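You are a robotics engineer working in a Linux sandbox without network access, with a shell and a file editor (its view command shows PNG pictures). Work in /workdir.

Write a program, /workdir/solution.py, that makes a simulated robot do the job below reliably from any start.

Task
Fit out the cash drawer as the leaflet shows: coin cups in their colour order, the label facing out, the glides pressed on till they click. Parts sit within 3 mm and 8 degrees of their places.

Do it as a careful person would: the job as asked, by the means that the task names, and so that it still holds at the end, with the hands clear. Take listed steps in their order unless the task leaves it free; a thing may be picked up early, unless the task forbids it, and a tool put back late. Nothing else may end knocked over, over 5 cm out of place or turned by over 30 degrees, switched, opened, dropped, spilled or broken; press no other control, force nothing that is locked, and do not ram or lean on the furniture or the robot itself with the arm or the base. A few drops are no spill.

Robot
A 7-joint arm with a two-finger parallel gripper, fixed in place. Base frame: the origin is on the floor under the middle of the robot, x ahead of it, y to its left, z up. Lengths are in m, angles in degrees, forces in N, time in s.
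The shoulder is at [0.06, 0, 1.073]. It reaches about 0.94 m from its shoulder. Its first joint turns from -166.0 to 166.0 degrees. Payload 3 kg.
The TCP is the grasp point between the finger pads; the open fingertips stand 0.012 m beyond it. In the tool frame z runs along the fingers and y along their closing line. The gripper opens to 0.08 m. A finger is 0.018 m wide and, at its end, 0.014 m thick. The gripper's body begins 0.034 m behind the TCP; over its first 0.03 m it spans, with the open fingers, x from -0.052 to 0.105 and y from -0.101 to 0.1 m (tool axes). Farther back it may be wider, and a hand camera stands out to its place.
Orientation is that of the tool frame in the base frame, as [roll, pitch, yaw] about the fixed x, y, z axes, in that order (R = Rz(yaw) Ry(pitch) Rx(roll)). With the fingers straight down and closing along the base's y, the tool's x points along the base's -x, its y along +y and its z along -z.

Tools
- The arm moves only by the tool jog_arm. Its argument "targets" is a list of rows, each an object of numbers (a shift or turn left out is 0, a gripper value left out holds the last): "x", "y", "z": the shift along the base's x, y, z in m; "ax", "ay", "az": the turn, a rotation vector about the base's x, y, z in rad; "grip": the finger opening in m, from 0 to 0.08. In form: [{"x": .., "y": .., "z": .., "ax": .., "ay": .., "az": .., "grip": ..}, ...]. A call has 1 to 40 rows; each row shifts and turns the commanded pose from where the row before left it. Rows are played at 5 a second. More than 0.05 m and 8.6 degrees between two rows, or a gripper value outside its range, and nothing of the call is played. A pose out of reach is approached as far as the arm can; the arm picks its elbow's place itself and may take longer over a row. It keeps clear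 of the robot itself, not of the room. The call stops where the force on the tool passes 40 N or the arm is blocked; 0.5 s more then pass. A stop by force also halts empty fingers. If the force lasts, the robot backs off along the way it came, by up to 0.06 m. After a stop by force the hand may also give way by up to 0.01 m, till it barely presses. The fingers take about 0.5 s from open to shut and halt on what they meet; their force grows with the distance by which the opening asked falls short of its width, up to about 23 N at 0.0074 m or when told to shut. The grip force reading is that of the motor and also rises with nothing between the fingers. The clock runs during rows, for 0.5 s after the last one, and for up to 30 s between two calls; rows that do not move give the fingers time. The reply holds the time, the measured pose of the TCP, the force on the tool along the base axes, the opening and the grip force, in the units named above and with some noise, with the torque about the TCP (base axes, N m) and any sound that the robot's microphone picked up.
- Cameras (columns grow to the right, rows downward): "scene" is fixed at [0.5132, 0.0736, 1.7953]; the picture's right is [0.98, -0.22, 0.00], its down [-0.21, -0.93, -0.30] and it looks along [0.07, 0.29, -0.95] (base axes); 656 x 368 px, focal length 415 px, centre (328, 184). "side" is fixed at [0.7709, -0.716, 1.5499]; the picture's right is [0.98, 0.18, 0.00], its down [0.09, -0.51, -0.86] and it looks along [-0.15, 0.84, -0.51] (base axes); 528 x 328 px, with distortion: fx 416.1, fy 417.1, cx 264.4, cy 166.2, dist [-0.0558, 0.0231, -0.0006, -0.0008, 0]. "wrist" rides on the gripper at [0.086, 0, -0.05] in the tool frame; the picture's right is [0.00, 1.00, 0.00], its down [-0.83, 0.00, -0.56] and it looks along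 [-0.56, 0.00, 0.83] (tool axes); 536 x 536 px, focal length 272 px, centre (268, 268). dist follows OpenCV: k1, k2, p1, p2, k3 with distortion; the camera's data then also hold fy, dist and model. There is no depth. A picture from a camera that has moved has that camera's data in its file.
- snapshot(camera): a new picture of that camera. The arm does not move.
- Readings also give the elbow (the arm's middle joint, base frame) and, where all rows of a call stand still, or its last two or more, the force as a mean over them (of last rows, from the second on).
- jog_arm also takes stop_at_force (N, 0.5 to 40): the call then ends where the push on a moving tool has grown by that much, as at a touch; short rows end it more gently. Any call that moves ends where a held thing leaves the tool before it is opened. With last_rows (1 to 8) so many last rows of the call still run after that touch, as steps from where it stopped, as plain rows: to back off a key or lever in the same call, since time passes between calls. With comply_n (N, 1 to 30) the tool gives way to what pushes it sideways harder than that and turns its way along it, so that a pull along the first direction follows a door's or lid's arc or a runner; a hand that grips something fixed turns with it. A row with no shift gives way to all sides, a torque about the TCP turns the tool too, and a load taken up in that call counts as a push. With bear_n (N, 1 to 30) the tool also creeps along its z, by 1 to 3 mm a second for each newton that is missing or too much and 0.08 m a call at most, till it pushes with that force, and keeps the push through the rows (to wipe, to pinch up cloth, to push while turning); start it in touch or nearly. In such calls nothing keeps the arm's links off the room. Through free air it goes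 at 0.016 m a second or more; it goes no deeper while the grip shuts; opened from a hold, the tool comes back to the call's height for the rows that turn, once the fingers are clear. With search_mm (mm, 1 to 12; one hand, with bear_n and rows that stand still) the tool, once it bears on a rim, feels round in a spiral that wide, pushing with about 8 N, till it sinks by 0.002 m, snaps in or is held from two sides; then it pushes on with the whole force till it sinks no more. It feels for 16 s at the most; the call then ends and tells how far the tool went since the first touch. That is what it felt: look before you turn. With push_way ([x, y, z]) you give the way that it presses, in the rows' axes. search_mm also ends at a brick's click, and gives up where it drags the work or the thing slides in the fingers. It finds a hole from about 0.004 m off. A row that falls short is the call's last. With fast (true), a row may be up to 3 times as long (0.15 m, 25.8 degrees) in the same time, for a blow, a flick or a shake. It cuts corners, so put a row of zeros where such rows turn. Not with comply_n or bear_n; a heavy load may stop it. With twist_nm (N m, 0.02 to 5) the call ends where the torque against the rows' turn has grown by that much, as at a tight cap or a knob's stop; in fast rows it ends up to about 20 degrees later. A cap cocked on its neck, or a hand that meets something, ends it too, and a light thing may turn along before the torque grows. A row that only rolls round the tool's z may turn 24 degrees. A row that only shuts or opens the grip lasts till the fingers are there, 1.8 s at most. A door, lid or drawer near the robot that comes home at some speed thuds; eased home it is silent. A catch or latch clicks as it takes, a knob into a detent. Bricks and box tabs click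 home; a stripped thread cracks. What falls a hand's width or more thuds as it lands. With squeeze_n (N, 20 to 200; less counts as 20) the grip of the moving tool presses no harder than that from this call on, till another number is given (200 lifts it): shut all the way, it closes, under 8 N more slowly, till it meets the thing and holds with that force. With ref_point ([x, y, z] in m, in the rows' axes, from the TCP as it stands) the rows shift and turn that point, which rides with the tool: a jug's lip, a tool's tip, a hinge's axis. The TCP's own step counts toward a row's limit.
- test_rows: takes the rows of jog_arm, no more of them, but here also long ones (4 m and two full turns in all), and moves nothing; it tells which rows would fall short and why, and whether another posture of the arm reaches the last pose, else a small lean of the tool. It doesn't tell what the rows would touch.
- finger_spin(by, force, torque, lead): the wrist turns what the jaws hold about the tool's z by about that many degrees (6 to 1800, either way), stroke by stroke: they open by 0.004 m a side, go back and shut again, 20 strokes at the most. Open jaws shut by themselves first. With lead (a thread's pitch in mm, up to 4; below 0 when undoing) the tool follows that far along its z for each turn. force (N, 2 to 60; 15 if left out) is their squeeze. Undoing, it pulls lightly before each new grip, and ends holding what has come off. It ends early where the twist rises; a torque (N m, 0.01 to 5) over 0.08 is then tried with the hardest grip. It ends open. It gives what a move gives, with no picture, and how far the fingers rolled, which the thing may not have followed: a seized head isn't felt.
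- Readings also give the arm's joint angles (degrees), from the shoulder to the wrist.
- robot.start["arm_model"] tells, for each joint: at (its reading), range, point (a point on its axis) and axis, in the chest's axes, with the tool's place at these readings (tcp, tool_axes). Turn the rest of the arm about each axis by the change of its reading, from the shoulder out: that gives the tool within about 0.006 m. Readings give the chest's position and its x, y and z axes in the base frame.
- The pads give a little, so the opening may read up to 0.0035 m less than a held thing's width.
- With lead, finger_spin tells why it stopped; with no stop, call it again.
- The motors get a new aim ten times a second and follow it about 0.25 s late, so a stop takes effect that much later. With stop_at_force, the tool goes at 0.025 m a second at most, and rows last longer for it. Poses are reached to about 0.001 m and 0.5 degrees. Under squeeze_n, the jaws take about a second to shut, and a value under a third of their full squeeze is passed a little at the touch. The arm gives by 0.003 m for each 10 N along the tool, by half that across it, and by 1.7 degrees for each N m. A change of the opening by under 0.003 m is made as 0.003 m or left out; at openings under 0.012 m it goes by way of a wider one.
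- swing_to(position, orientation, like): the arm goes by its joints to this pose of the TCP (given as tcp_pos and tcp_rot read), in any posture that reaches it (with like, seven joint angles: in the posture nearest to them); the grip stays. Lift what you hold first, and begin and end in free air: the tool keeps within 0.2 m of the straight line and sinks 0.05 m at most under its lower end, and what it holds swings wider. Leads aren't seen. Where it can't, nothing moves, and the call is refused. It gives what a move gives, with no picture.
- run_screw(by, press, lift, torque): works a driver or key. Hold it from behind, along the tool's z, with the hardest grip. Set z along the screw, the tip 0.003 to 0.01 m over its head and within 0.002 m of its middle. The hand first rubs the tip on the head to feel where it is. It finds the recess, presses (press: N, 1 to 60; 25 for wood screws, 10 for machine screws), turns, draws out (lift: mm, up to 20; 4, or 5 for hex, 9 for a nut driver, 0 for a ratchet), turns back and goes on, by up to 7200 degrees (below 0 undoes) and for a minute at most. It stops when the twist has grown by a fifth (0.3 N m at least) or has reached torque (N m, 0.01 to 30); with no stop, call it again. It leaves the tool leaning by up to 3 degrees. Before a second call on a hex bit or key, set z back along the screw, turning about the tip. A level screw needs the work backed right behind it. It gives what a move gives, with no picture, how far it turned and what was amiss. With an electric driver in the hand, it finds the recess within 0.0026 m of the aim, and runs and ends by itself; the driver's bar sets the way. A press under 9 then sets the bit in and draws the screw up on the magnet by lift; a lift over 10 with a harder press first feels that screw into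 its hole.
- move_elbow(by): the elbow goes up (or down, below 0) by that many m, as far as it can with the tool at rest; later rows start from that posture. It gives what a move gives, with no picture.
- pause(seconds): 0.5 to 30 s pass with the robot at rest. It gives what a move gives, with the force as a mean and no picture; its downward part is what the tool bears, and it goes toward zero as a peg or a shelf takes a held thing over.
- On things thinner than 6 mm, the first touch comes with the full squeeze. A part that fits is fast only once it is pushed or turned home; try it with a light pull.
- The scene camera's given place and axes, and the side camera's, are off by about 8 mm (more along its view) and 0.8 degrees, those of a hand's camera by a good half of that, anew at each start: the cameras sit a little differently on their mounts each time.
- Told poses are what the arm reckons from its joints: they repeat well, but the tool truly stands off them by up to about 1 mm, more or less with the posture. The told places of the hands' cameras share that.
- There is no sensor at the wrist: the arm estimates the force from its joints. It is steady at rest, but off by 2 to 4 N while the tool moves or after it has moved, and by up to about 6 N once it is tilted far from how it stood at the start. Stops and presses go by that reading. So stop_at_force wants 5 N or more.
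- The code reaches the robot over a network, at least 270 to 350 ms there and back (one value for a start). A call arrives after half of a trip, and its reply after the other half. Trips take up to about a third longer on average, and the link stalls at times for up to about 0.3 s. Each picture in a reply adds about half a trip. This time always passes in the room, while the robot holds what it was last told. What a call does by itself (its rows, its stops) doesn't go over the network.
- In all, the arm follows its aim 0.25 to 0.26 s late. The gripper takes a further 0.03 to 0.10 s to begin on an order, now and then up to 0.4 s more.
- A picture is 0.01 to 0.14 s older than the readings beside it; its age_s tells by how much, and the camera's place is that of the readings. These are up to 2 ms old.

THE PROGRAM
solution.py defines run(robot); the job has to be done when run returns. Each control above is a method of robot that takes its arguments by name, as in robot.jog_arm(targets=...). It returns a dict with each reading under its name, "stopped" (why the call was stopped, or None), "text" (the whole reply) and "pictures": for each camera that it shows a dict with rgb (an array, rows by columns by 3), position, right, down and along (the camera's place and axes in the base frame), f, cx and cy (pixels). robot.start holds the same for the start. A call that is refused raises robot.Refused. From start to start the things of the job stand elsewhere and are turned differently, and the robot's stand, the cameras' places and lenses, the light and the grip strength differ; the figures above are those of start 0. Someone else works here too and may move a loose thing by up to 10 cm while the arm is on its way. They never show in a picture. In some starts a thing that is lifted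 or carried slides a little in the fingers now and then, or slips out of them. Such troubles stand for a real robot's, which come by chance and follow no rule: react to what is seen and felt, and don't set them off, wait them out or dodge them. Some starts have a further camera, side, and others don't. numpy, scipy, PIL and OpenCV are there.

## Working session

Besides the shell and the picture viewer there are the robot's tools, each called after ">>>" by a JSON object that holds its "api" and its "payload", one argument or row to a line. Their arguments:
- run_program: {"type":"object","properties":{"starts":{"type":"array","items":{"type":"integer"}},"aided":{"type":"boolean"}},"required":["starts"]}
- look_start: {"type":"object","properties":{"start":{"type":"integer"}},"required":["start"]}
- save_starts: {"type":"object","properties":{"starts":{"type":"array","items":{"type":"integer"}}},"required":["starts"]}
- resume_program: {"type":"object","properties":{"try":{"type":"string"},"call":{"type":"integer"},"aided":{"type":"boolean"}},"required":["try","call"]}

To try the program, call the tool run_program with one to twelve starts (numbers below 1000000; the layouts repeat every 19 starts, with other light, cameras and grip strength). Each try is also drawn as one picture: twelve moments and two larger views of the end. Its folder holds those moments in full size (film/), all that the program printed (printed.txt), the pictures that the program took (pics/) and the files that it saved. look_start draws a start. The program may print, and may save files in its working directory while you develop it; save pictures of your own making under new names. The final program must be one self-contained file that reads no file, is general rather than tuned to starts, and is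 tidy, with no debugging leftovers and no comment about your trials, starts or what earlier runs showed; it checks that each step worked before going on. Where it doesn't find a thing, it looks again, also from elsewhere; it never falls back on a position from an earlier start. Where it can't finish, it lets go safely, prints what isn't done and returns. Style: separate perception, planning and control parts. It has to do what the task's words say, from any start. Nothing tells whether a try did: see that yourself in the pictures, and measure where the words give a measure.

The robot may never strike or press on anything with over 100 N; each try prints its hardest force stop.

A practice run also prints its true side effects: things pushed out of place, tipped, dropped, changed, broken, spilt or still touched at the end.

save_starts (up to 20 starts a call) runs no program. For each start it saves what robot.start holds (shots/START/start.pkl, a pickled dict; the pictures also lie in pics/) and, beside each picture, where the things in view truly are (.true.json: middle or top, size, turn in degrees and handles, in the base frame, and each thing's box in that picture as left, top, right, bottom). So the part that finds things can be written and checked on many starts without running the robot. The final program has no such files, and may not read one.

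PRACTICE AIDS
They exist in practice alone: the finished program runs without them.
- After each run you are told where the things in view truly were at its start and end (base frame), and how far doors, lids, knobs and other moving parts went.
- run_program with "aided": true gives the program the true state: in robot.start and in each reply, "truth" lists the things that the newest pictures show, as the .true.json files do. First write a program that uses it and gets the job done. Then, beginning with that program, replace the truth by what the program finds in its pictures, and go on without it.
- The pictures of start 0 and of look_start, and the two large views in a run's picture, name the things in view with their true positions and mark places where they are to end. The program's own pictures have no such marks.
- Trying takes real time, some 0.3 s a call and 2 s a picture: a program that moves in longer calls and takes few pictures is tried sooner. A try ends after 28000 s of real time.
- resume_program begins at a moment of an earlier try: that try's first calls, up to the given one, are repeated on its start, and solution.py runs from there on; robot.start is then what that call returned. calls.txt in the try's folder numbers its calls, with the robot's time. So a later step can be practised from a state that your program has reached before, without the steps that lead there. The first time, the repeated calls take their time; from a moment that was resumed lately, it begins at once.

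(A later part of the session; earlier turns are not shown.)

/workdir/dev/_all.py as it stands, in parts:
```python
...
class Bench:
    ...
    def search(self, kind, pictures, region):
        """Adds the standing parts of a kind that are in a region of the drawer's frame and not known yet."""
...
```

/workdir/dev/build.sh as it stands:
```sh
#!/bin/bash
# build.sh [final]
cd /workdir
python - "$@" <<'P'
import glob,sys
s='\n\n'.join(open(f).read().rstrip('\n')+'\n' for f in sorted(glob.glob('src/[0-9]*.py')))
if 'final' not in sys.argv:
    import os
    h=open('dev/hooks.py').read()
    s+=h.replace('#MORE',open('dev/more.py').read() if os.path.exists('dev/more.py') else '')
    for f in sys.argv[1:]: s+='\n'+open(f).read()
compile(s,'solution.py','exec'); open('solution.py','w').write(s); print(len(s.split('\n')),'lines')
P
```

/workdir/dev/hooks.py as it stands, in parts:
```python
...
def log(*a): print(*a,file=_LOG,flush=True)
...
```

```bash
cd /workdir; dev/build.sh; cat src/60_planning.py
```

```text
2105 lines
# ----------------------------------------------------------------------------
# Planning: poses that the arm reaches and that touch nothing
# ----------------------------------------------------------------------------

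TWIST_RANGE = (-188.0, 98.0)
SKYLINE = 80.0
MAP_CELLS, CELL = 300, 5.0


def cells(points):
    return np.clip(points[:, :2] / CELL + MAP_CELLS / 2, 0, MAP_CELLS - 1).round().astype(np.int32)


def hand_pose(position, heading, lean=0.0):
    """Fingers down, the camera looking toward the heading; a lean swings the fingertips that way."""
    return upright(*position, heading) @ pose(turn=(0, 180, 0)) @ pose(turn=(0, -lean, 0))


def tip_depth(lean):
    """How far the fingertips reach below the tool's point."""
    return FINGERTIP * math.cos(math.radians(lean)) + 8 * abs(math.sin(math.radians(lean)))


def grip_pose(kind, heading, lean, higher=0.0):
    """The tool's pose in the frame of a part that it holds."""
    x, y, z = kind.grip
    return hand_pose((x, y, max(z, kind.tips + tip_depth(lean)) + higher), heading, lean)


class Reach:
    """What the arm can reach, from the lengths in its model."""

    def __init__(self, start):
        model = start["arm_model"]
        axes, origin = np.array(start["chest axes"]), 1000 * np.array(start["chest position"])
        self.shoulder, elbow, wrist, tcp = 1000 * np.array([*(model["point"][i] for i in (1, 3, 4)), model["tcp"]]) @ axes + origin
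        self.length = np.linalg.norm(elbow - self.shoulder) + np.linalg.norm(wrist - elbow)
        fingers = np.array(model["tool_axes"][2]) @ axes
        self.back, self.aside = (tcp - wrist) @ fingers, np.linalg.norm(np.cross(tcp - wrist, fingers))

    def slack(self, T):
        """How much farther the arm could stretch."""
        x, y, z = apply(inverse(T), self.shoulder)
        return self.length - math.hypot(math.hypot(x, y) - self.aside, z + self.back)

    def bearing(self, position):
        return math.degrees(math.atan2(*(position - self.shoulder)[1::-1]))

    def posture(self, T):
        """Position, tilt of the fingers as a rotation vector, and twist of the last joint."""
        axis = np.cross(-Z, T[:3, 2])
        tilt = unit(axis) * math.degrees(math.atan2(np.linalg.norm(axis), -T[2, 2]))
        heading = yaw_of(pose(turn=-tilt) @ T) + 180
        middle = np.mean(TWIST_RANGE)
        return np.r_[T[:3, 3], tilt, middle + wrap(self.bearing(T[:3, 3]) - heading - middle)]

    def tool(self, posture):
        return moved(hand_pose(posture[:3], self.bearing(posture[:3]) - posture[6]), np.r_[0, 0, 0, posture[3:6]])

    def allows(self, T, slack=3.0):
        return self.slack(T) >= slack and TWIST_RANGE[0] <= self.posture(T)[6] <= TWIST_RANGE[1]


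class Planner:
    """Chooses viewpoints, grips and routes among the things on the bench."""

    def __init__(self, reach, bench):
        self.reach, self.bench = reach, bench

    def clearance(self, points, but=None):
        """The distance from points to the nearest thing."""
        least = np.inf
        for shape, T in self.bench.things(but):
            local, corners = apply(inverse(T), points), np.vstack(shape.corners)
            near = ((local > corners.min(0) - 25) & (local < corners.max(0) + 25)).all(1)
            if near.any():
                least = min(least, shape.distance(local[near]))
        return least

    def viewpoint(self, target, heading, distance, lean=0.0):
        """A pose from which the camera looks at a point of the drawer's frame, about as asked."""
        hand = hand_points(80)
        choices = grid(span(90, 10), np.arange(0, 45, 5), (0, 30, 60))
        for turn, more, back in choices[np.argsort(abs(choices) @ (1, 1.5, 1))]:
            T = self.bench.drawer @ hand_pose(target, heading + turn, lean + more)
            T = T @ pose(-apply(self.bench.lens, (distance + back) * Z))
            points = apply(T, hand)
            if (self.reach.allows(T, 15) and points[:, 2].min() > self.bench.drawer[2, 3] + SKYLINE
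                    and self.clearance(points) > 20):
                return T
        raise Setback("no viewpoint is within reach")

    def rating(self, T, part, opening, least):
        """The cost of a tool pose at a part; infinite if the arm can't take it or the hand has not the least room."""
        hand = hand_points(opening)
        over_boards = apply(T, hand[hand[:, 2] < -30])[:, 2].min() - self.bench.drawer[2, 3] - max(LOOSE)
        if over_boards < least or not self.reach.allows(T):
            return np.inf
        room = min(self.clearance(apply(T, hand), part), over_boards)
        cost = 0.5 * max(0, 25 - self.reach.slack(T)) + 2 * max(0, 5 - room) + 0.02 * abs(self.reach.posture(T)[6])
        cost += 50 * sum(np.linalg.norm(T[:3, 3] - B[:3, 3]) < 12 and abs(T[:3, 1] @ B[:3, 1]) > 0.87 for B in self.bench.blocked)
        return cost if room > least else np.inf

    def hold(self, part, start, goal):
        """The best hold for carrying a part from a pose to a goal pose, which may be None.

        Gives the tool's pose in the part's frame and the goal turned as suits the arm, or None.
        """
        kind, best, least = part.kind, None, np.inf
        turns = np.arange(0, 360, kind.period or 10)

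        @functools.cache
        def cost(at_goal, *grip):
            T = (goal if at_goal else levelled(start, kind.grip)) @ grip_pose(kind, *grip)
            if at_goal and kind is LABEL:
                T = shifted(T, max(0.0, self.bench.drawer[2, 3] + RIM + 18 - T[2, 3]) * Z)
            return self.rating(T, part, opening_for(kind.width), 0.5 if at_goal or goal is None else 2.0)

        for price, *way in sorted((0.4 * abs(lean) + higher, lean, higher) for lean in span(48, 4) for higher in {0, kind.leeway}):
            for heading in kind.headings if price < least else ():
                first = price + cost(False, heading, *way)
                for turn in turns if first < least else ():
                    total = first + (0 if goal is None else cost(True, (heading + turn) % 360, *way))
                    if total < least:
                        best, least = (grip_pose(kind, heading, *way), goal if goal is None else goal @ upright(0, 0, 0, turn)), total
        return best

    def free_spots(self, part):
        """Spots well within the boards' edges with nothing else near, the nearest to a part first."""
        spots = [grid(np.linspace(low[0] + 55, high[0] - 55, 3), np.linspace(low[1] + 55, high[1] - 55, 6), high[2:])
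                 for low, high in BOARDS]
        spots = [spot for spot in apply(self.bench.drawer, np.vstack(spots)) if self.clearance(spot[None] + Z, part) > 24]
        return sorted(spots, key=lambda spot: np.linalg.norm(spot - part.pose[:3, 3]))

    def stopover(self, part, goal):
        """A hold and a free spot for setting a part down where it can be gripped anew for its goal."""
        kind, first = part.kind, self.hold(part, part.pose, None)
        for spot in self.free_spots(part)[:12] if first and kind.is_loose else ():
            for turn in sorted(span(180, 30), key=abs):
                T = upright(*spot, yaw_of(part.pose) + turn)
                if (self.rating(T @ first[0], part, opening_for(kind.width), 0.5) < 8
                        and self.clearance(apply(T, kind.samples), part) > 6 and self.hold(part, T, goal)):
                    return first[0], T
        raise NoRoom(f"the {kind.name} can't be gripped where it is")

    def off_ground(self, points):
        return GROUND.distance(apply(inverse(self.bench.drawer), points))

    def pinches(self, part):
        """(cost, tool pose in the part's frame, width) for the ways in which a fallen part can be gripped from above."""
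        kind, back = part.kind, inverse(part.pose)
        ground = apply(part.pose, kind.corners)[:, 2].min()
        for point, axes, width in kind.pinches:
            point, hand = apply(part.pose, point), hand_points(opening_for(width))
            slopes = {round(math.degrees(math.atan2(-x, y)) / 3) * 3: abs(z)
                      for x, y, z in sorted(np.array(axes) @ back[:3, :3], key=lambda axis: -abs(axis[2])) if abs(z) < 0.3}
            for (heading, slope), turn, lean in itertools.product(slopes.items(), (0, 180), span(48, 8)):
                least = max(0.0, ground + 1.5 + tip_depth(lean) - point[2])
                for higher, aside in itertools.product({max(least, up) for up in (0, 5, 9) if least < 10}, (0, -4, 4)):
                    T = hand_pose(point + higher * Z, heading + turn, lean) @ pose(aside * X)
                    if self.off_ground(apply(T, hand)) > 1 and kind.shape.distance(apply(back @ T, hand)) > 0.3:
                        cost = self.rating(T, part, opening_for(width), 0.5)
                        yield cost + 30 * slope + 1.5 * (higher + abs(aside)), back @ T, width

    def righting(self, part):
        """A grip on a fallen part, its width, and a tool pose in which the part stands on a free spot as upright as can be."""
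        ways = [(cost + tilt_of(hand_pose((0, 0, 0), 0, lean) @ inverse(grip)), grip, width, lean)
                for cost, grip, width in self.pinches(part) if cost < np.inf for lean in np.arange(-48, 33, 4)]
        spots = self.free_spots(part)
        for _, grip, width, lean in sorted(ways, key=lambda way: way[0]):
            body, hand = apply(inverse(grip), part.kind.samples), hand_points(opening_for(width))
            for spot, heading in itertools.product(spots, range(0, 360, 30)):
                T = hand_pose(spot, heading, lean)
                T = shifted(T, (spot - apply(T @ inverse(grip), part.kind.middle)) * (1, 1, 0))
                T = shifted(T, (spot[2] - apply(T, np.vstack([body, hand[hand[:, 2] > -30]]))[:, 2].min()) * Z)
                if self.rating(T, part, opening_for(width), 4.0) < 8 and self.clearance(apply(T, body), part) > 12:
                    return grip, width, T
        raise NoRoom(f"the fallen {part.kind.name} can't be gripped where it lies")

    def tug(self, part):
        """A pose of the shut fingers on top of a hemmed-in part, and the shift that draws it most into the open."""
        body = apply(part.pose, part.kind.shape.corners[0])
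        middle, top = body.mean(0), body[:, 2].max()

        def room(point):
            return min(self.clearance(point[None], part), self.off_ground(point + circle(0.1, 0, 1)) + 8, 35)

        ways = [way for way in np.vstack([circle(length, 0, 16) for length in (10, 20, 35)]) @ self.bench.drawer[:3, :3].T
                if all(room(middle + share * way) > room(middle) - 1 for share in (0.25, 0.5, 0.75))]
        for way in sorted(ways, key=lambda way: 0.05 * np.linalg.norm(way) - room(middle + way)):
            for ahead, heading in itertools.product((0, 5), range(0, 360, 15)):
                T = hand_pose((*middle[:2], top + FINGERTIP) + ahead * unit(way), heading)
                if all(self.rating(shifted(T, share * way), part, 0, 0.5) < np.inf for share in (0, 0.5, 1)):
                    return T, way
        raise Setback(f"the {part.kind.name} is hemmed in")

    def press_pose(self, part, tool):
        """The tool, turned as it is, with its fingertips on a part's crown; a thin edge gets one fingertip."""
        low = np.clip(-40 * tool[2, 0], -7, 7)
        aside = 6 if part.kind.width < 5 else 0
        return shifted(tool, apply(part.pose, part.kind.crown) - apply(tool, (low, aside, 12)))

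    def relief(self, carried):
        """A map of the heights to keep above, in cells of the drawer's frame; it is low only for a carried part."""
        bench, heights = self.bench, np.full((MAP_CELLS, MAP_CELLS), SKYLINE, np.float32)
        if carried is None or any(map(bench.missing, KINDS)):
            return heights
        solids = [apply(inverse(bench.drawer) @ T, corners) for shape, T in bench.things(carried) if shape is not LEAFLET
                  for corners in shape.corners]
        solids += [grid(kind.store[:2], kind.store[2:], [max(LOOSE) + kind.size[2]]) for kind in KINDS
                   if kind.is_loose and any(part is not carried for part in bench.spare(kind))]
        heights[:] = max(LOOSE)
        for corners in sorted(solids, key=lambda corners: corners[:, 2].max()):
            cv2.fillConvexPoly(heights, cv2.convexHull(cells(corners)), corners[:, 2].max())
        return cv2.dilate(heights, cv2.getStructuringElement(cv2.MORPH_ELLIPSE, (13, 13))) + 3

    def route(self, start, goal, body, carried):
        """Poses that lead up, across and down to the goal, with the body's points clear of everything."""
        heights, length = self.relief(carried), 20 if carried else 40

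        def raised(T):
            points = apply(inverse(self.bench.drawer) @ T, body)
            column, row = cells(points).T
            return shifted(T, max(0.0, (heights[row, column] - points[:, 2]).max()) * Z)

        first, last = self.reach.posture(raised(start)), self.reach.posture(raised(goal))
        porch = np.r_[apply(self.bench.drawer, (0, -110, 0))[:2], max(first[2], last[2]), 0, 0, 0]
        for corners in ([first, last], [first, np.r_[porch, first[6]], np.r_[porch, last[6]], last]):
            across = [raised(start)] + [raised(T) for a, b in zip(corners, corners[1:]) for T in self.sweep(a, b, length)]
            if all(self.reach.slack(T) > 0 and LEAFLET.distance(apply(inverse(self.bench.drawer) @ T, body)) > 4 for T in across):
                break
        poses = [start] + across + [goal]
        return [T for a, b in zip(poses, poses[1:]) if np.abs(change(a, b)).max() > 0.3 for T in steps(a, b, length + 2, 8)]

    def sweep(self, a, b, length):
        way = b - a
        turn = abs(way[6] - wrap(self.reach.bearing(b[:3]) - self.reach.bearing(a[:3])))
        count = max(1, math.ceil(max(np.linalg.norm(way[:3]) / length, math.hypot(turn, *way[3:6]) / 7)))
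        return [self.reach.tool(a + way * (i + 1) / count) for i in range(count)]
```

```bash
cd /workdir; cat src/00_head.py src/25_kinds.py src/70_arm.py; cat dev/hooks.py dev/more.py
```

```text
"""Fits out the cash drawer as its leaflet shows.

The program has four parts: the shapes of the things, perception (finding those shapes in
pictures), planning (grasps that the arm can reach and that touch nothing) and control (the arm
and the steps of the job).
"""

import collections
import contextlib
import dataclasses
import functools
import itertools
import math

import cv2
import numpy as np
from scipy.ndimage import map_coordinates
from scipy.optimize import least_squares
from scipy.spatial import ConvexHull, cKDTree
from scipy.spatial.transform import Rotation


class Setback(Exception):
    """A step did not work."""


class NoRoom(Setback):
    """The hand has no room to grip a part where it is."""
@dataclasses.dataclass(eq=False)
class Kind:
    """A kind of part: how it looks, where the kit keeps it, how it is held and how it is fitted."""

    name: str
    shape: Shape
    store: tuple         # the side of the drawer on which its board lies: x0, x1, y0, y1
    levels: tuple        # the heights at which its foot may stand
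    period: float        # the turn after which it is the same again; 0 if it is round
    places: list         # its places in the drawer
    grip: tuple          # the point by which it is held
    headings: tuple      # the ways that the hand may face there
    width: float         # its width between the fingers
    tips: float          # the fingertips stay above this height on it
    sway: tuple          # how far it may be turned in the hand, about the tool's axes
    mouth: float         # the height of its foot at which it enters its place
    play: float          # how well it has to be lined up there
    entered: float       # the height of its foot below which it may be let go
    push: float = 0.0    # the force with which it is pressed home; 0 if it just stands there
    crown: tuple = ()    # the point at which it is pressed
    paints: tuple = ()   # the colours that its main body may have
    sag: float = 0.0     # how far it leans about its x on its board
    leeway: float = 0.0  # how much higher it may be gripped where there is little room
    lowest: float = 0.0  # the height of its foot at which the fingers come down on the drawer
    lead: tuple = ()     # a way in, corner first and along the walls: x, y, height of its foot, turn about y
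    pinches: tuple = ()  # how it can be gripped after a fall: point, closing directions, width

    @property
    def corners(self):
        return np.vstack(self.shape.corners)

    def samples(self):
        """Its corners, and points between them."""
        return np.vstack([np.linspace(a, a[np.linalg.norm(a[:, None] - a, axis=2).argmax(1)], 8).reshape(-1, 3)
                          for a in self.shape.corners])

    @property
    def size(self):
        return np.ptp(self.corners, axis=0)

    @property
    def middle(self):
        """The middle of its main body."""
        return (self.shape.corners[0].min(0) + self.shape.corners[0].max(0)) / 2

    @property
    def is_plate(self):
        return self.size[1] < 3

    @property
    def is_long(self):
        return self.size[0] > 150

    @property
    def slide(self):
        """How far it may slide down in the fingers and yet be held."""
        return 18 if self.is_long else 8

    @property
    def is_loose(self):
        return len(self.levels) > 1


LEFT, RIGHT, AHEAD = (-480, -170, -270, 170), (175, 440, -270, 150), (-170, 170, -250, -145)
IN_SLOT, LOOSE, ALL_ROUND = (5,), (0, 6, 12, 18), tuple(range(0, 360, 10))
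SLOT_DEPTH = 13.0
ACROSS = circle(1, 0)[:12]

LONG_DIVIDER = Kind(
    "long divider", divider_shape(142, CROSS_GUIDES), LEFT, IN_SLOT, 180, [upright(0, LONG_GUIDE, FLOOR)],
    grip=(0, 0, 28), headings=(0, 180), width=2, tips=16, sway=(0.15, 0.3, 0.1),
    mouth=RIM, play=0.5, entered=17, push=10, crown=(36, 0, 44), leeway=12)
CROSS_DIVIDER = Kind(
    "cross divider", divider_shape(99), LEFT, IN_SLOT, 360, [upright(x, 0, FLOOR, 90) for x in CROSS_GUIDES],
    grip=(-20, 0, 28), headings=(0,), width=2, tips=16, sway=(0.15, 0.3, 0.1),
    mouth=RIM, play=0.5, entered=17, push=10, crown=(0, 0, 44), leeway=12)
WEIGHT = Kind(
    "note weight", weight_shape(), RIGHT, LOOSE, 360, [upright(x, PIN_ROW, FLOOR) for x in CELLS],
    grip=(0, 0, 31), headings=ALL_ROUND, width=14, tips=5, sway=(0.3, 1.2, 3),
    mouth=45, play=0.5, entered=28, paints=("brass",), leeway=4,
    pinches=(*(((0, 0, z), ACROSS, 14) for z in (16, 26, 33)), *(((0, y, 1), [Z], 2) for y in (-25, -45, -65)),
             ((0, -20, 1), [X], 24.5), ((0, -45, 1), [X], 27)))
CUP = Kind(
    "coin cup", cup_shape(), RIGHT, LOOSE, 180, [upright(x, -73.75, FLOOR) for x in CELLS],
    grip=(0, 0, 34), headings=(90, 270), width=3, tips=15, sway=(0.3, 0.7, 0.3),
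    mouth=RIM, play=0.6, entered=26, paints=("red", "yellow", "green", "blue"), leeway=6,
    pinches=(*(((x, 0, 20), [Y], 44) for x in (-18, 0, 18)), *(((0, y, 20), [X], 60) for y in (-10, 10)),
             *(((x, y, 17), [Z], 33.4) for x, y in grid((-20, 20), (-12, 12))), *(((0, y, 45), [X], 3) for y in (-10, 10))))
LOCK = Kind(
    "lock", lock_shape(), AHEAD, (0, *IN_SLOT, 12, 18), 360, [upright(*POCKET, 23)],
    grip=(0, 0, 42), headings=(0, 180), width=3.6, tips=32.5, sway=(0.2, 0.7, 0.2),
    mouth=RIM, play=0.3, entered=40, push=20, crown=(0, 0, 44), paints=("brass",),
    pinches=(((0, 0, 10), [X], 30), ((0, 0, 22), [X], 30), ((0, -2.75, 20), [Y], 19.5), ((0, 0, 41), [Y], 3.6)))
LABEL = Kind(
    "label", label_shape(), AHEAD, IN_SLOT, 360, [upright(*HOLDER, 18.6)],
    grip=(0, 0, 35), headings=(0, 180), width=2, tips=20, sway=(0.2, 0.5, 0.2),
    mouth=RIM + 2.5, play=0.45, entered=35.5, push=15, crown=(0, 0, 38), lowest=RIM + 13.5 - 35,
    lead=((1.5, -0.9, 49.5, -5), (1.5, 0.5, 46.5, -5), (1.5, 0.5, 43.3, -5), (-0.8, 0.5, 43.3, -5),
          (-0.7, 0.5, 39.5, -4), (0, 0, 36, 0)))
PULL = Kind(
    "pull", pull_shape(), AHEAD, IN_SLOT, 360, [upright(*SOCKETS, 17.15)],
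    grip=(0, -16.5, 25), headings=(90,), width=71.8, tips=14.3, sway=(0.5, 0.8, 0.15),
    mouth=37.2, play=0.4, entered=28, push=20, crown=(0, -6, 29.25), sag=2.5)
GLIDE = Kind(
    "glide", glide_shape(), LEFT, LOOSE, 0, [upright(*stud, RIM) for stud in STUDS],
    grip=(0, 0, 12), headings=ALL_ROUND, width=16, tips=1.3, sway=(0.3, 1.5, 0.01),
    mouth=61, play=0.45, entered=57.5, push=20, crown=(0, 0, 12), paints=("white",), leeway=3,
    pinches=(((0, 0, 6), ACROSS, 16), ((0, 0, 6), [Z], 12)))
KINDS = (LONG_DIVIDER, CROSS_DIVIDER, WEIGHT, CUP, LOCK, LABEL, PULL, GLIDE)
# ----------------------------------------------------------------------------
# Control: the arm
# ----------------------------------------------------------------------------

class Arm:
    """Moves the tool and keeps the newest readings."""

    def __init__(self, robot):
        self.robot, self.clicks = robot, 0
        self._read(robot.start)
        self.seat = apply(inverse(self.tool), 1000 * np.array(robot.start["pictures"]["wrist"]["position"]))

    def _read(self, reply):
        self.tool = pose(1000 * np.array(reply["tcp_pos"]))
        self.tool[:3, :3] = Rotation.from_euler("xyz", reply["tcp_rot"], degrees=True).as_matrix()
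        self.opening = 1000 * reply["opening"]
        self.force = np.array(reply.get("mean force", reply["force"]))
        self.joints = reply["joint angles"]
        self.stopped = reply["stopped"]
        self.fell_short = "out of reach" in reply["text"]
        self.clicks += "heard:" in reply["text"] and any(sound in reply["text"].split("heard:")[1] for sound in ("snap", "click"))

    def follow(self, poses, **options):
        """Goes through the poses, one a row; tells whether it came to the end."""
        at = self.tool
        for first in range(0, len(poses), 40):
            rows = []
            for T in poses[first:first + 40]:
                way, at = change(at, T), T
                rows.append(dict(zip(("x", "y", "z", "ax", "ay", "az"), map(float, np.r_[way[:3] / 1000, np.radians(way[3:])]))))
            self._read(self.robot.jog_arm(targets=rows, **options))
            if self.stopped or self.fell_short:
                return False
        return True

    def move(self, goal, length, **options):
        return self.follow(steps(self.tool, goal, length), **options)

    def steer(self, goal, length, **options):
        """Like move, but leaves the smallest errors alone, since the joints stick and then jump."""
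        way, axes = change(self.tool, goal), np.array([unit(goal[:2, 3]), unit(goal[1::-1, 3] * (-1, 1))])
        aside = axes @ way[:2]
        way[:2] = aside * np.select([abs(aside) < 0.25, abs(aside) < 1.5], [0, 0.65], 1) @ axes
        way[3:] *= abs(way[3:]) > 0.3
        return self.move(moved(self.tool, way), length, **options)

    def grip(self, opening):
        if abs(opening - self.opening) > 1 or self.stopped:
            self._read(self.robot.jog_arm(targets=[{"grip": opening / 1000}]))

    def feel(self, width, force):
        """Bears down and feels round for a hole."""
        self._read(self.robot.jog_arm(targets=[{"z": 0.0}] * 5, bear_n=force, search_mm=width, push_way=[0, 0, -1]))

    def rest(self, seconds=0.5):
        self._read(self.robot.pause(seconds=seconds))

    def raise_elbow(self, swing):
        """Brings the elbow back up if it has swung out by more than this."""
        if abs(self.joints[2]) > swing:
            self._read(self.robot.move_elbow(by=0.15))

    def picture(self, camera="wrist"):
        """A new picture; the hand camera's place is reckoned from the tool's, so that the two agree."""
        self.rest()
        data = self.robot.snapshot(camera=camera)["pictures"][camera]
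        if camera != "wrist":
            return Picture(data)
        return Picture({**data, "position": apply(self.tool, self.seat) / 1000}, self.tool, self.opening)


# ---- dev hooks
import pickle as _pk, time as _time
_LOG=open('log.txt','w'); _SH=[]; _ST={}
np.set_printoptions(suppress=True,linewidth=200,precision=2)
def log(*a): print(*a,file=_LOG,flush=True)
class _Robot:
    def __init__(s,r): s.r=r; s.start=r.start; s.Refused=r.Refused; s.n=0; s.clock=0; s.truth=None
    def __getattr__(s,name):
        def call(**k):
            out=getattr(s.r,name)(**k); s.n+=1; s.clock=out.get('clock',s.clock)
            if name=='snapshot':
                s.truth=out.get('truth'); j=_ST.get('job'); arm=_ST.get('arm')
                d=dict(out['pictures'][k['camera']]); d.update(camera=k['camera'],call=s.n,truth=s.truth,tool=arm.tool,opening=arm.opening,joints=arm.joints)
                if j: d.update(mount=j.bench.mount,drawer=j.bench.drawer,parts=[(p.kind.name,p.pose.copy(),p.fitted) for p in j.bench.parts])
                _SH.append(d); log(f'[{s.n}] pic {len(_SH)-1} t={s.clock} q={arm.joints}')
            elif name!='pause' or 'sound' in out['text']:
                extra=[l for l in out['text'].split('\n') if not any(l.startswith(w) for w in ('clock','tcp_','force','wrist_t','opening','finger_f','joint','elbow','chest','mean force','truth'))]
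                j=_ST.get('job'); at=''
                if j and j.bench.drawer is not None and 'tcp_pos' in out: at=apply(inverse(j.bench.drawer),1000*np.array(out['tcp_pos']))
                log(f'[{s.n}] {name}',len(k.get('targets',())),{a:b for a,b in k.items() if a!='targets'} or '',at,'F',out.get('force'),'op',out.get('opening'),' | '.join(extra)[:300])
            return out
        return call
def _wrap(owner,name,after):
    f=owner[name] if isinstance(owner,dict) else getattr(owner,name)
    def g(*a,**k):
        try: r=f(*a,**k)
        except Setback as e:
            log('  SETBACK in',name,e); raise
        after(r,*a,**k); return r
    if isinstance(owner,dict): owner[name]=g
    else: setattr(owner,name,g)
def _six(T): return np.r_[T[:3,3],turn_of(T)]
_G=globals()
_wrap(Arm,'__init__',lambda r,s,*a:_ST.update(arm=s))
_wrap(Job,'__init__',lambda r,s,*a:_ST.update(job=s))
_wrap(_G,'calibrate',lambda r,s,g:log('  calib',len(s),_six(r[0]),r[1][:3,3],round(yaw_of(r[1]),3)))
_wrap(_G,'catch_drawer',lambda r,p,g,room:log('  catch',r and (_six(inverse(g)@r[0]),round(r[1].support,2),r[1].count)))
_wrap(_G,'spot_drawer',lambda r,*a:log('  spot',[(T[:3,3].round(),round(yaw_of(T))) for T in r[:3]]))
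#MORE
_run=run
def run(robot):
    t=_time.process_time(); R=_ST['robot']=_Robot(robot)
    try: _run(R)
    except Exception:
        import traceback; log(traceback.format_exc()); print(traceback.format_exc()[-600:])
    finally:
        for k in range(0,len(_SH),50): _pk.dump([cv2.imencode('.png',d.pop('rgb'))[1] for d in _SH[k:k+50]],open(f'rgb{k//50}.pkl','wb'))
        j=_ST.get('job'); _pk.dump(dict(shots=_SH,start={k:v for k,v in robot.start.items() if k!='pictures'},mount=j and j.bench.mount,drawer=j and j.bench.drawer),open('data.pkl','wb')); log('cpu',_time.process_time()-t)
def _loc(T): return inverse(_ST['job'].bench.drawer)@T
def _truth(part):
    tr=_ST['robot'].truth
    if not tr: return ''
    L=tr if isinstance(tr,list) else sum([v for v in tr.values() if isinstance(v,list)],[])
    c=np.vstack(part.kind.shape.corners); mid=apply(part.pose,(c.min(0)+c.max(0))/2); D=_ST['job'].bench.drawer
    L=[t for t in L if isinstance(t,dict) and 'centre' in t and part.kind.name.split()[-1] in t['name']]
    if not L: return ''
    t=min(L,key=lambda t:np.linalg.norm(1000*np.array(t['centre'])-mid))
    return f"est-true {(mid-1000*np.array(t['centre']))@D[:3,:3]} tilt {t['tilt']}"
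def _ov(*it): _SH[-1].setdefault('overlay',[]).extend(it)
_fits=[]
_wrap(_G,'fit_edges',lambda r,*a,**k:_fits.append(r))
def _refit(f):
    def g(s,part,picture):
        b=part.pose; _fits.clear(); r=f(s,part,picture); _ov((part.kind.name,part.pose))
        log('  refit',part.kind.name,r,_six(inverse(b)@part.pose),[(round(x.support,2),x.count) for x in _fits],_truth(part)); return r
    return g
Bench.refit=_refit(Bench.refit)
def _inhand(f):
    def g(s,part,picture,held):
        _fits.clear(); r=f(s,part,picture,held); _ov((part.kind.name,picture.tool@r))
        log('  in_hand',_six(inverse(held)@r),[(round(x.support,2),x.count) for x in _fits],_truth(dataclasses.replace(part,pose=picture.tool@r))); return r
    return g
Bench.in_hand=_inhand(Bench.in_hand)
def _din(r,s,p):
    _ov(('drawer',r)); at=p.tool[:3,3].copy(); at[2]=s.drawer[2,3]+50; q=apply(inverse(s.drawer),at)
    log('  drawer_in',apply(inverse(s.drawer)@r,q)-q,turn_of(inverse(s.drawer)@r),round(_fits[-1].support,2),_fits[-1].count)
_wrap(Bench,'drawer_in',_din)
_wrap(Hand,'press',lambda r,s,p,f:log('  PRESSED',p.kind.name,f,np.round(r,2)))
_wrap(Job,'secure',lambda r,s,p,g,c:log('  SECURE',p.kind.name,r,_six(inverse(g)@_loc(p.pose))))
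for _n in ('travel','sight','measure','set_down'): _wrap(Hand,_n,lambda *a:0)
_wrap(Job,'fetch',lambda *a:0)
_wrap(Hand,'set_down',lambda r,s,T:log('  SET DOWN',_six(_loc(T))))
_wrap(Job,'look_round',lambda r,s,k,*a:log('  REVIEW',k.name,np.round(a),[('*'*int(p.fallen),_loc(p.pose)[:3,3].round().astype(int).tolist()) for p in s.bench.spare(k)],'missing',[q.name for q in KINDS if s.bench.missing(q)]))
_wrap(Hand,'lower',lambda r,s,p,*a:log('  INSERTED',s.part.kind.name,_six(inverse(p)@_loc(s.arm.tool@s.held))))
_wrap(Hand,'take',lambda r,s,p,g,w:log('  TAKEN',p.kind.name,p.colour,_six(_loc(p.pose)),'heading',round(wrap(yaw_of(_loc(s.arm.tool))+180)),'lean',round(180-tilt_of(s.arm.tool)),_six(s.held@g)))
_wrap(Job,'survey',lambda r,s:log('  SURVEY',s.order,len(s.bench.parts)))
_wrap(Planner,'righting',lambda r,s,p:log('  RIGHTING',p.kind.name,'tilt',round(tilt_of(p.pose)),'at',r[0][:3,3].round(),'w',r[1],'leans',round(180-tilt_of(p.pose@r[0])),round(180-tilt_of(r[2])),'left',round(tilt_of(r[2]@inverse(r[0]))),_loc(r[2])[:3,3].round()))
def _fl(r,ps,m,k,seed,o):
    for d in _SH[-len(ps):]: d.setdefault('overlay',[]).append((k.name,r[0])); d['seed']=seed
    log('  LYING',k.name,'pics',len(_SH)-len(ps),_loc(r[0]@pose(k.middle))[:3,3].round(),'tilt',round(tilt_of(r[0])),round(r[1].support,2),r[1].count,_truth(Part(k,r[0])))
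_wrap(_G,'find_lying',_fl)
_wrap(Bench,'traces',lambda r,s,*a:log('  TRACES',[(c,apply(inverse(s.drawer),p).round().astype(int).tolist()) for c,p in r]))
_wrap(Planner,'tug',lambda r,s,p:log('  TUG',p.kind.name,_loc(r[0])[:3,3].round(),(r[1]@s.bench.drawer[:3,:3]).round()))
_wrap(Bench,'track_drawer',lambda r,s,*a:log('  TRACK',r,s.drawer[:3,3],round(yaw_of(s.drawer),2)))
```

```bash
cd /workdir; source dev/show.sh; cat dev/show.sh; W=170 show 030_start65 360 378; echo; W=170 show 027_start43 412 430; echo; grep -h "PRESSED label" runs/0{24,27,30}_*/log.txt
```

```text
show(){ awk -v a=$2 -v b=$3 '/^\[/{n=substr($1,2)+0} n>=a&&n<=b' runs/$1/log.txt | sed "s/np.float64//g; s/  */ /g; s/{'stop_at_force': \([0-9.]*\)}/s\1/; s/jog_arm/j/; s/stopped in row/STOP/; s/the force on the tool.*//; s/ q=.*//" | cut -c1-${W:-125}; }
[361] pic 51 t=769.4
 in_hand [ 0.01 -0.14 -0. -0.07 -0. -0.09] [((0.68), 34)] est-true [-2.44 -0.07 -1.6 ] tilt 0
 drawer_in [-0.09 0.1 -0.04] [ 0.07 0.03 -0.03] 0.94 296
[362] j 5 s8.0 [ -91.85 -123.86 96.65] F [-0.7, 1.7, -1.0] op 0.002 
[363] j 5 s8.0 [ -92.63 -123.93 92.35] F [-1.3, 1.7, -0.9] op 0.002 
[364] j 3 s8.0 [ -92.91 -124.36 92.45] F [-0.1, 1.2, -1.2] op 0.002 
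[365] j 29 s12.0 [ -91.85 -123.16 70.55] F [-2.0, 0.1, -0.2] op 0.002 
[366] j 3 s8.0 [ -91.71 -123.16 66.75] F [-0.8, 1.4, -1.3] op 0.002 
 INSERTED label [-0.13 0.43 13.54 0.13 -0.31 0.01]
[367] j 1 [ -91.64 -123.09 66.75] F [-0.7, 1.3, -1.1] op 0.015 
[368] j 5 [ -91.29 -123.86 106.45] F [-0.5, 1.7, -2.5] op 0.015 
[369] j 1 [ -91.43 -123.72 106.35] F [-0.4, 1.6, -2.5] op 0.0 
[370] j 1 [ -91.77 -117.29 106.75] F [-1.5, 0.8, -0.6] op 0.0 
[371] j 5 s8.0 [ -91.84 -117.08 82.75] F [-0.7, 1.5, -0.7] op 0.0 
[372] j 22 s15 [ -91.63 -117.71 70.65] F [-1.8, 1.4, -1.9] op 0.0 stops so far: 1, the hardest at 53 N | STOP 12: 
[373] j 4 [ -91.27 -117.36 95.75] F [-2.6, 1.7, -2.5] op 0.0 stops so far: 1, the hardest at 53 N
 PRESSED label 15 [1.22 0.08]
 SECURE label True [0. 0. 0. 0. 0. 0.]
[374] j 14 [ 0.42 -203.58 85.25] F [-0.4, 1.7, -0.6] op 0.0 stops so far: 1, the hardest at 53 N
[375] j 1 [ 0.42 -203.58 85.35] F [-0.5, 1.7, -0.6] op 0.08 stops so far: 1, the hardest at 53 N
[377] pic 52 t=802.0
 refit pull True [-0.35 0.1 -0.24 0.08 0. 0.03] [((0.8), 119)] est-true [-2.06 1.62 -2. ] tilt 3
[378] j 6 s8.0 [ 0.07 -204.22 56.35] F [-1.9, 2.0, 0.1] op 0.08 stops so far: 1, the hardest at 53 N

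[412] move_elbow 0 {'by': 0.15} [ -91.9 -123.96 109.32] F [0.8, -0.1, 0.1] op 0.0021 out of reach, approached as far as the arm can: row 1
[414] pic 52 t=858.0
 in_hand [-0. 0. -0. -0.05 0. -0. ] [((0.66), 33)] est-true [ 0.79 0.69 -0.48] tilt 0
 drawer_in [-0.38 0.04 0.14] [ 0.08 0.05 -0.02] 0.94 275
[415] j 5 s8.0 [ -93.18 -124.11 97.12] F [1.3, 0.9, 0.6] op 0.0021 
[416] j 5 s8.0 [ -94.02 -124.39 92.82] F [0.0, 0.0, 0.7] op 0.0021 
[417] j 28 s12.0 [ -92.04 -123.12 71.82] F [1.9, -0.1, -1.1] op 0.0021 
[418] j 4 s8.0 [ -92.04 -123.4 66.82] F [1.7, 1.4, 0.9] op 0.0021 
 INSERTED label [-0.22 0.27 12.75 0.05 0.1 -0.07]
[419] j 1 [ -92.19 -123.4 66.82] F [1.9, 1.3, 0.2] op 0.0149 
[420] j 5 [ -92.68 -123.47 106.52] F [0.0, 0.2, -0.8] op 0.0149 
[421] j 1 [ -92.54 -123.61 106.92] F [-0.7, -0.7, 0.4] op 0.0 
[422] j 1 [ -91.69 -117.67 106.72] F [-0.7, -0.3, -0.3] op 0.0 
[423] j 5 s8.0 [ -91.55 -118.24 82.72] F [1.1, 1.0, -0.8] op 0.0 
[424] j 22 s15 [ -92.12 -117.67 70.52] F [0.9, -0.3, -0.7] op 0.0 stops so far: 1, the hardest at 40 N | STOP 13: 
[425] j 4 [ -92.19 -117.04 94.92] F [0.5, 0.8, 0.1] op 0.0 stops so far: 1, the hardest at 40 N
 PRESSED label 15 [1.08 0.13]
 SECURE label True [ 0. 0. 0. 0. 0. -0.]
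[426] j 14 [ 1.13 -204.3 84.62] F [2.0, -0.7, -0.5] op 0.0 stops so far: 1, the hardest at 40 N
[427] move_elbow 0 {'by': 0.15} [ 1.35 -204.51 84.72] F [0.0, 1.5, -0.4] op 0.0 out of reach, approached as far as the arm can: row 1 | stops so far: 1, the hardest at 40
[428] j 1 [ 1.13 -204.58 84.72] F [0.0, 1.5, -0.3] op 0.08 stops so far: 1, the hardest at 40 N
[430] pic 53 t=892.9
 refit pull True [ 0. 0.41 0.56 0.54 0. -0.02] [((0.85), 126)] est-true [ 0.23 2.76 -1.43] tilt 3

  PRESSED label 15 [-0.06  0.64]
  PRESSED label 15 [1.67 0.73]
  PRESSED label 15 [0.69 0.52]
  PRESSED label 15 [0.69 1.75]
  PRESSED label 15 [0.99 0.56]
  PRESSED label 15 [0.67 0.47]
  PRESSED label 15 [0.42 0.82]
  PRESSED label 15 [1.08 0.13]
  PRESSED label 15 [0.34 1.48]
  PRESSED label 15 [-0.34  0.76]
  PRESSED label 15 [0.06 0.17]
  PRESSED label 15 [0.86 0.54]
  PRESSED label 15 [1.22 0.08]
```

```bash
cd /workdir; cat src/20_shapes.py
```

```text
# ----------------------------------------------------------------------------
# The shapes of the things
#
# The drawer's frame lies on the table under the middle of its tray: x to the right, y to the
# rear.  A part's frame lies at the middle of its foot and has the drawer's axes once it is fitted.
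# ----------------------------------------------------------------------------

RIM, FLOOR, FRONT = 53.0, 6.0, -121.85
CELLS = (-108.0, -36.0, 36.0, 108.0)
CROSS_GUIDES, LONG_GUIDE, PIN_ROW = (-72.0, 0.0, 72.0), -46.75, 84.0
POCKET, HOLDER, SOCKETS = (89.95, -110.8), (-91.9, -123.6), (0.0, -128.2)
STUDS = [(x, y) for y in (80.1, -76.8) for x in (-155.1, 155.1)]
BOARDS = [((-395, -210, 0), (-195, 105, 18)), ((195, -205, 0), (400, 90, 12))]


def drawer_shape():
    shape = Shape(2.5)
    x, y, (px, py), hx = 143.35, 99.77, POCKET, HOLDER[0]
    shape.line((-148, FRONT, RIM), (px - 9, FRONT, RIM), 1).line((px + 9, FRONT, RIM), (148, FRONT, RIM), 1)
    shape.line((-140, -y, RIM), (140, -y, RIM), -1).line((-140, y, RIM), (140, y, RIM), 1)
    shape.line((-140, 102.95, RIM), (140, 102.95, RIM), -1).line((-140, FRONT, 3.3), (140, FRONT, 3.3), 1)
    shape.path([(px + a, py + b, RIM) for a, b in
                ((-6.6, -7.4), (-15.4, -7.4), (-15.4, 7.4), (15.4, 7.4), (15.4, -7.4), (6.6, -7.4))], 1)
    shape.block((-152, FRONT, 0), (152, -y, RIM)).block((-146, y, 0), (146, 103, RIM))
    for side in (-1, 1):
        shape.line((side * 164, -97, 52.85), (side * 164, 98, 52.85), side)
        shape.line((side * x, -97, RIM), (side * x, 97, RIM), -side)
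        shape.line((side * 152.1, -120, RIM), (side * 152.1, -102, RIM), side)
        shape.line((px + side * 6.6, FRONT, 37), (px + side * 6.6, FRONT, 52))
        shape.block((side * x, -y, 0), (side * 164, 103, 52.85))
        socket = np.array([side * 32, SOCKETS[1], 0])
        shape.ring(socket + 37.15 * Z, 3.2, -1).flank(socket + 16 * Z, socket + 33 * Z, 6.7)
        shape.rod(socket + 14 * Z, socket + 36.5 * Z, 6.6)
        shape.line((hx + side * 28.2, -128.4, 17), (hx + side * 28.2, -128.4, 42))
        shape.line((hx + side * 22.75, -128.4, 20), (hx + side * 22.75, -128.4, 40))
        shape.block((hx + side * 22.75, -128.4, 15.4), (hx + side * 28.2, FRONT, 41))
        for wall in (-1, 1):
            shape.line((side * 138, LONG_GUIDE + wall * 1.3, 10), (side * 138, LONG_GUIDE + wall * 1.3, 42), wall * side)
            for guide in CROSS_GUIDES:
                shape.line((guide + wall * 1.3, side * 95, 10), (guide + wall * 1.3, side * 95, 42), -wall * side)
    for cell in CELLS:
        shape.flank((cell, PIN_ROW, 14), (cell, PIN_ROW, 40), 2.95)
    for stud in STUDS:
        shape.flank((*stud, 54), (*stud, 59), 2.4).rod((*stud, RIM), (*stud, 61), 2.3)
    return shape


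def leaflet_shape():
    """The room that the leaflet and its stand take up behind the drawer."""
    return Shape().hull([(x, y, z) for x in (-225, 225) for y, z in ((128, 0), (132, 40), (277, 322), (330, 0))])


def ground_shape():
    """What a fallen part may lie on or against: the boards and the rack round the drawer, its floor and its pins."""
    shape = Shape().block(*BOARDS[0]).block(*BOARDS[1]).block((-149, -213, 0), (149, -177, 18))
    for cell in CELLS:
        shape.rod((cell, PIN_ROW, 0), (cell, PIN_ROW, 45), 3)
    return shape.block((-146, -100, 0), (146, 100, FLOOR))


def divider_shape(half, slots=()):
    shape = Shape(2.0)
    cuts = [-half] + [slot + side * 3.8 for slot in slots for side in (-1, 1)] + [half]
    for a, b in zip(cuts[::2], cuts[1::2]):
        shape.line((a + 1, -1, 44), (b - 1, -1, 44), 1).line((a + 1, 1, 44), (b - 1, 1, 44), -1)
    for x, y in grid((-half, half), (-1, 1)):
        shape.line((x, y, 20), (x, y, 43))
    return shape.block((-half, -1, 0), (half, 1, 44))


def plate_ends(length, height):
    """The two ends of a plate's bright top edge."""
    shape = Shape(0.25)
    for side in (-1, 1):
        shape.line((side * length / 2, -0.6, height), (side * length / 2, 0.6, height), side)
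    return shape


def plate_corners(length, height):
    """The four corners of a plate that is seen edge-on."""
    shape = Shape(0.25)
    for x, z in grid((-length / 2, length / 2), (0, height)):
        shape.line((x, -0.6, z), (x, 0.6, z))
    return shape.block((-length / 2, -1, 0), (length / 2, 1, height))


def weight_shape():
    shape = Shape(2.0)
    shape.ring(36.8 * Z, 3.25, -1).body(np.vstack([circle(7, 2), circle(7, 36.1), circle(6.2, 36.9)]))
    tongue = np.vstack([circle(11.1, 0), [(-14.5, -68, 0), (-9, -76.1, 0), (9, -76.1, 0), (14.5, -68, 0)]])
    return shape.body(np.vstack([tongue, tongue + 2 * Z]), -1)


def cup_shape():
    shape = Shape(2.5)
    shape.body(np.vstack([rounded(28.3, 20.3, 5.3, 0.2), rounded(30, 22, 7, 2.8), rounded(30, 22, 7, 33.4)]))
    shape.path(rounded(28.27, 20.23, 5.5, 33.65), -1, closed=True)
    return shape.body(grid((-1.4, 1.4), (-19, 19), (33, 45.7)))


LOCK_BODY, BARREL = ((-15, -7, 0), (15, 7, 30)), pose((0, -7, 18.45), (90, 0, 0))


def lock_shape():
    shape = Shape(1.5).block(*LOCK_BODY).body(apply(BARREL, np.vstack([circle(5.9, 0), circle(5.9, 4.6), circle(5, 5.5)])))
    shape.path([(-15, -7, 30), (15, -7, 30), (15, 7, 30), (-15, 7, 30)], closed=True)
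    for x, y in grid((-15, 15), (-7, 7)):
        shape.line((x, y, 12), (x, y, 29))
    return shape.box((-7.8, -1.8, 30), (7.8, 1.8, 44))


def label_shape():
    shape = Shape(1.5)
    shape.line((-24, -1, 38), (24, -1, 38), 1).line((-24, 1, 38), (24, 1, 38), -1)
    for x, y in grid((-25, 25), (-1, 1)):
        shape.line((x, y, 12), (x, y, 37))
    return shape.block((-25, -1, 0), (25, 1, 38))


def pull_shape():
    """The pull's frame lies midway between the tips of its pins."""
    shape = Shape(1.5)
    for x in (-31.9, 31.9):
        shape.ring((x, 0, 29.05), 3.95).flank((x, 0, 21), (x, 0, 27.5), 5.35).rod((x, 0, 20), (x, 0, 28.3), 5.25)
        shape.flank((x, 0, 12), (x, 0, 19), 3.0).rod((x, 0, 0), (x, 0, 20), 2.9)
        shape.flank((x, -7, 23.5), (x, -19, 23.5), 3.75).rod((x, 0, 23.5), (x, -24, 23.5), 3.7)
    return shape.flank((-24, -25.85, 23.5), (24, -25.85, 23.5), 3.95).rod((-30, -25.85, 23.5), (30, -25.85, 23.5), 3.8)


def glide_shape():
    return Shape(1.5).ring(12 * Z, 6.85).body(np.vstack([circle(8, 0), circle(8, 10.7), circle(6.85, 12)]))


FINGERTIP = 12.0


def finger_shape(opening):
    """The two fingers, in the tool frame."""
    shape, gap = Shape(), opening / 2
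    shape.margin = 0.0
    for side in (-1, 1):
        shape.block((-10, side * (gap - 0.3), -10), (10, side * (gap + 14.5), 12))
        shape.hull(np.vstack([grid((-10.5, 10.5), side * (gap + np.array([5, 15.5])), [-6]),
                              grid((-12, 12), side * (gap + np.array([13, 27])), [-24]),
                              grid((-12, 12), side * (gap + np.array([13, 29])), [-40])]))
    return shape


def opening_for(width):
    return min(80.0, max(width + 10, 15))


@functools.cache
def hand_points(opening):
    """Points on the hand wherever it could come to touch something, in the tool frame."""
    def skin(low, high, step=6.0):
        points = grid(*(np.linspace(a, b, max(2, math.ceil(abs(b - a) / step) + 1)) for a, b in zip(low, high)))
        return points[((points == low) | (points == high)).any(1)]

    gap = opening / 2
    fingers = np.vstack([skin((-9, gap, -6), (9, gap + 14, 12), 3)]
                        + [skin((-11, gap + out - 8, z), (11, gap + out, z - 0.1))
                           for out, z in ((17, -11), (20.5, -16), (24, -21), (27, -26))])
    return np.vstack([fingers, fingers * (1, -1, 1), skin((-23, -101, -40), (23, 101, -34)),
                      skin((68, -17, -85), (105, 17, -44)), skin((-52, -60, -85), (-30, 60, -42), 8),
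                      skin((-45, -104, -150), (35, 104, -60), 25), skin((-55, -55, -300), (55, 55, -150), 40)])


DRAWER, LEAFLET, GROUND = drawer_shape(), leaflet_shape(), ground_shape()
```

```bash
cd /workdir; for r in runs/0{17,19,24,27,30}_*; do python - $r <<'P'
import sys,re
r=sys.argv[1]; h=0; out=[]; last=''
for l in open(r+'/log.txt'):
    if l.startswith('  TAKEN'): last=l.split('[')[0][8:20]
    m=re.search(r'hardest at (\d+)',l)
    if m and int(m[1])>h: h=int(m[1]); out.append((l.split()[0],last.strip(),h))
print(r[5:],out)
P
done; cat dev/sm.py
```

```text
019_start12 []
019_start13 []
019_start15 []
019_start7 []
019_start8 []
019_start9 []
024_start14 [('[324]', 'lock brass', 40)]
024_start16 []
024_start17 []
024_start18 []
024_start26 []
024_start32 []
027_start38 []
027_start39 []
027_start40 []
027_start42 []
027_start43 [('[424]', 'label None', 40)]
027_start48 []
030_start60 []
030_start61 []
030_start62 []
030_start63 []
030_start64 []
030_start65 [('[372]', 'label None', 53)]
import sys,re,glob
# sm.py runprefix : one line per anomaly
for d in sorted(glob.glob('/workdir/runs/'+sys.argv[1]+'*'),key=lambda s:int(s.split('start')[-1])):
    L=open(d+'/log.txt').read().split('\n'); name=d.split('/')[-1]; out=[]; kind=''; blocked=0; call=''; pr=[]; t=0
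    for l in L:
        m=re.match(r'\[(\d+)\]',l)
        if m: call=m.group(1)
        m=re.search(r' t=([\d.]+)',l)
        if m: t=float(m.group(1))
        if 'TAKEN' in l: kind=l.split('TAKEN ')[1].split(' [')[0].replace(' None',''); blocked=0; c0=call
        if l.startswith('[') and "'stop_at_force': 8" in l and 'force on the tool' in l: blocked+=1
        if 'search_mm' in l: out.append(f'{call}:feel {kind}')
        if 'INSERTED' in l and blocked>(1 if 'label' not in l else 0): out.append(f'{call}:{kind} {blocked} touches')
        if 'SETBACK in' in l and not re.search('in (fetch|set_down) ',l) or 'in fetch' in l and 'gripped' in l: out.append(f'{call}:'+l.split('SETBACK in ')[1])
        if 'left the tool' in l: out.append(f'{call}:SLIP {kind} '+l.split('F [')[0].split('  ')[-1])
        if 'passed its limit' in l or 'blocked' in l: out.append(f'{call}:HARD '+l.split('|')[-1][:70])
        if 'SECURE' in l and 'False' in l: out.append(f'{call}:'+l.strip()[:70])
        if 'SET DOWN' in l: out.append(f'{call}:stopover')
        if 'in_hand' in l:
            v=[float(x) for x in re.search(r'in_hand \[(.*?)\]',l).group(1).split()]
            if abs(v[2])>1.6: out.append(f'{call}:slide {kind} {v[2]} '+l.split(']',2)[-1][-42:])
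        if 'PRESSED' in l:
            v=[float(x) for x in l[l.index('[')+1:-1].split()]; pr.append(v[0])
            if v[1]>2.5 or '.5 [' in l: out.append(f'{call}:'+l.strip())
        if 'heard' in l and 'snap' not in l: out.append(f'{call}:'+l[l.index('heard'):][:30])
        if 'SURVEY' in l and not l.endswith('19'): out.append(l.strip())
        if 'Traceback' in l: out.append('CRASH')
    snaps=sum('heard: snap' in l for l in L)
    print(name,f'calls {call} t {t:.0f} snaps {snaps} presses {len(pr)} [{min(pr or [0])},{max(pr or [0])}]',open(d+'/printed.txt').read().strip()[-160:].replace('\n',' '))
    for o in out: print('     ',o)Traceback (most recent call last):
  File "<stdin>", line 3, in <module>
FileNotFoundError: [Errno 2] No such file or directory: 'runs/017_*/log.txt'
```

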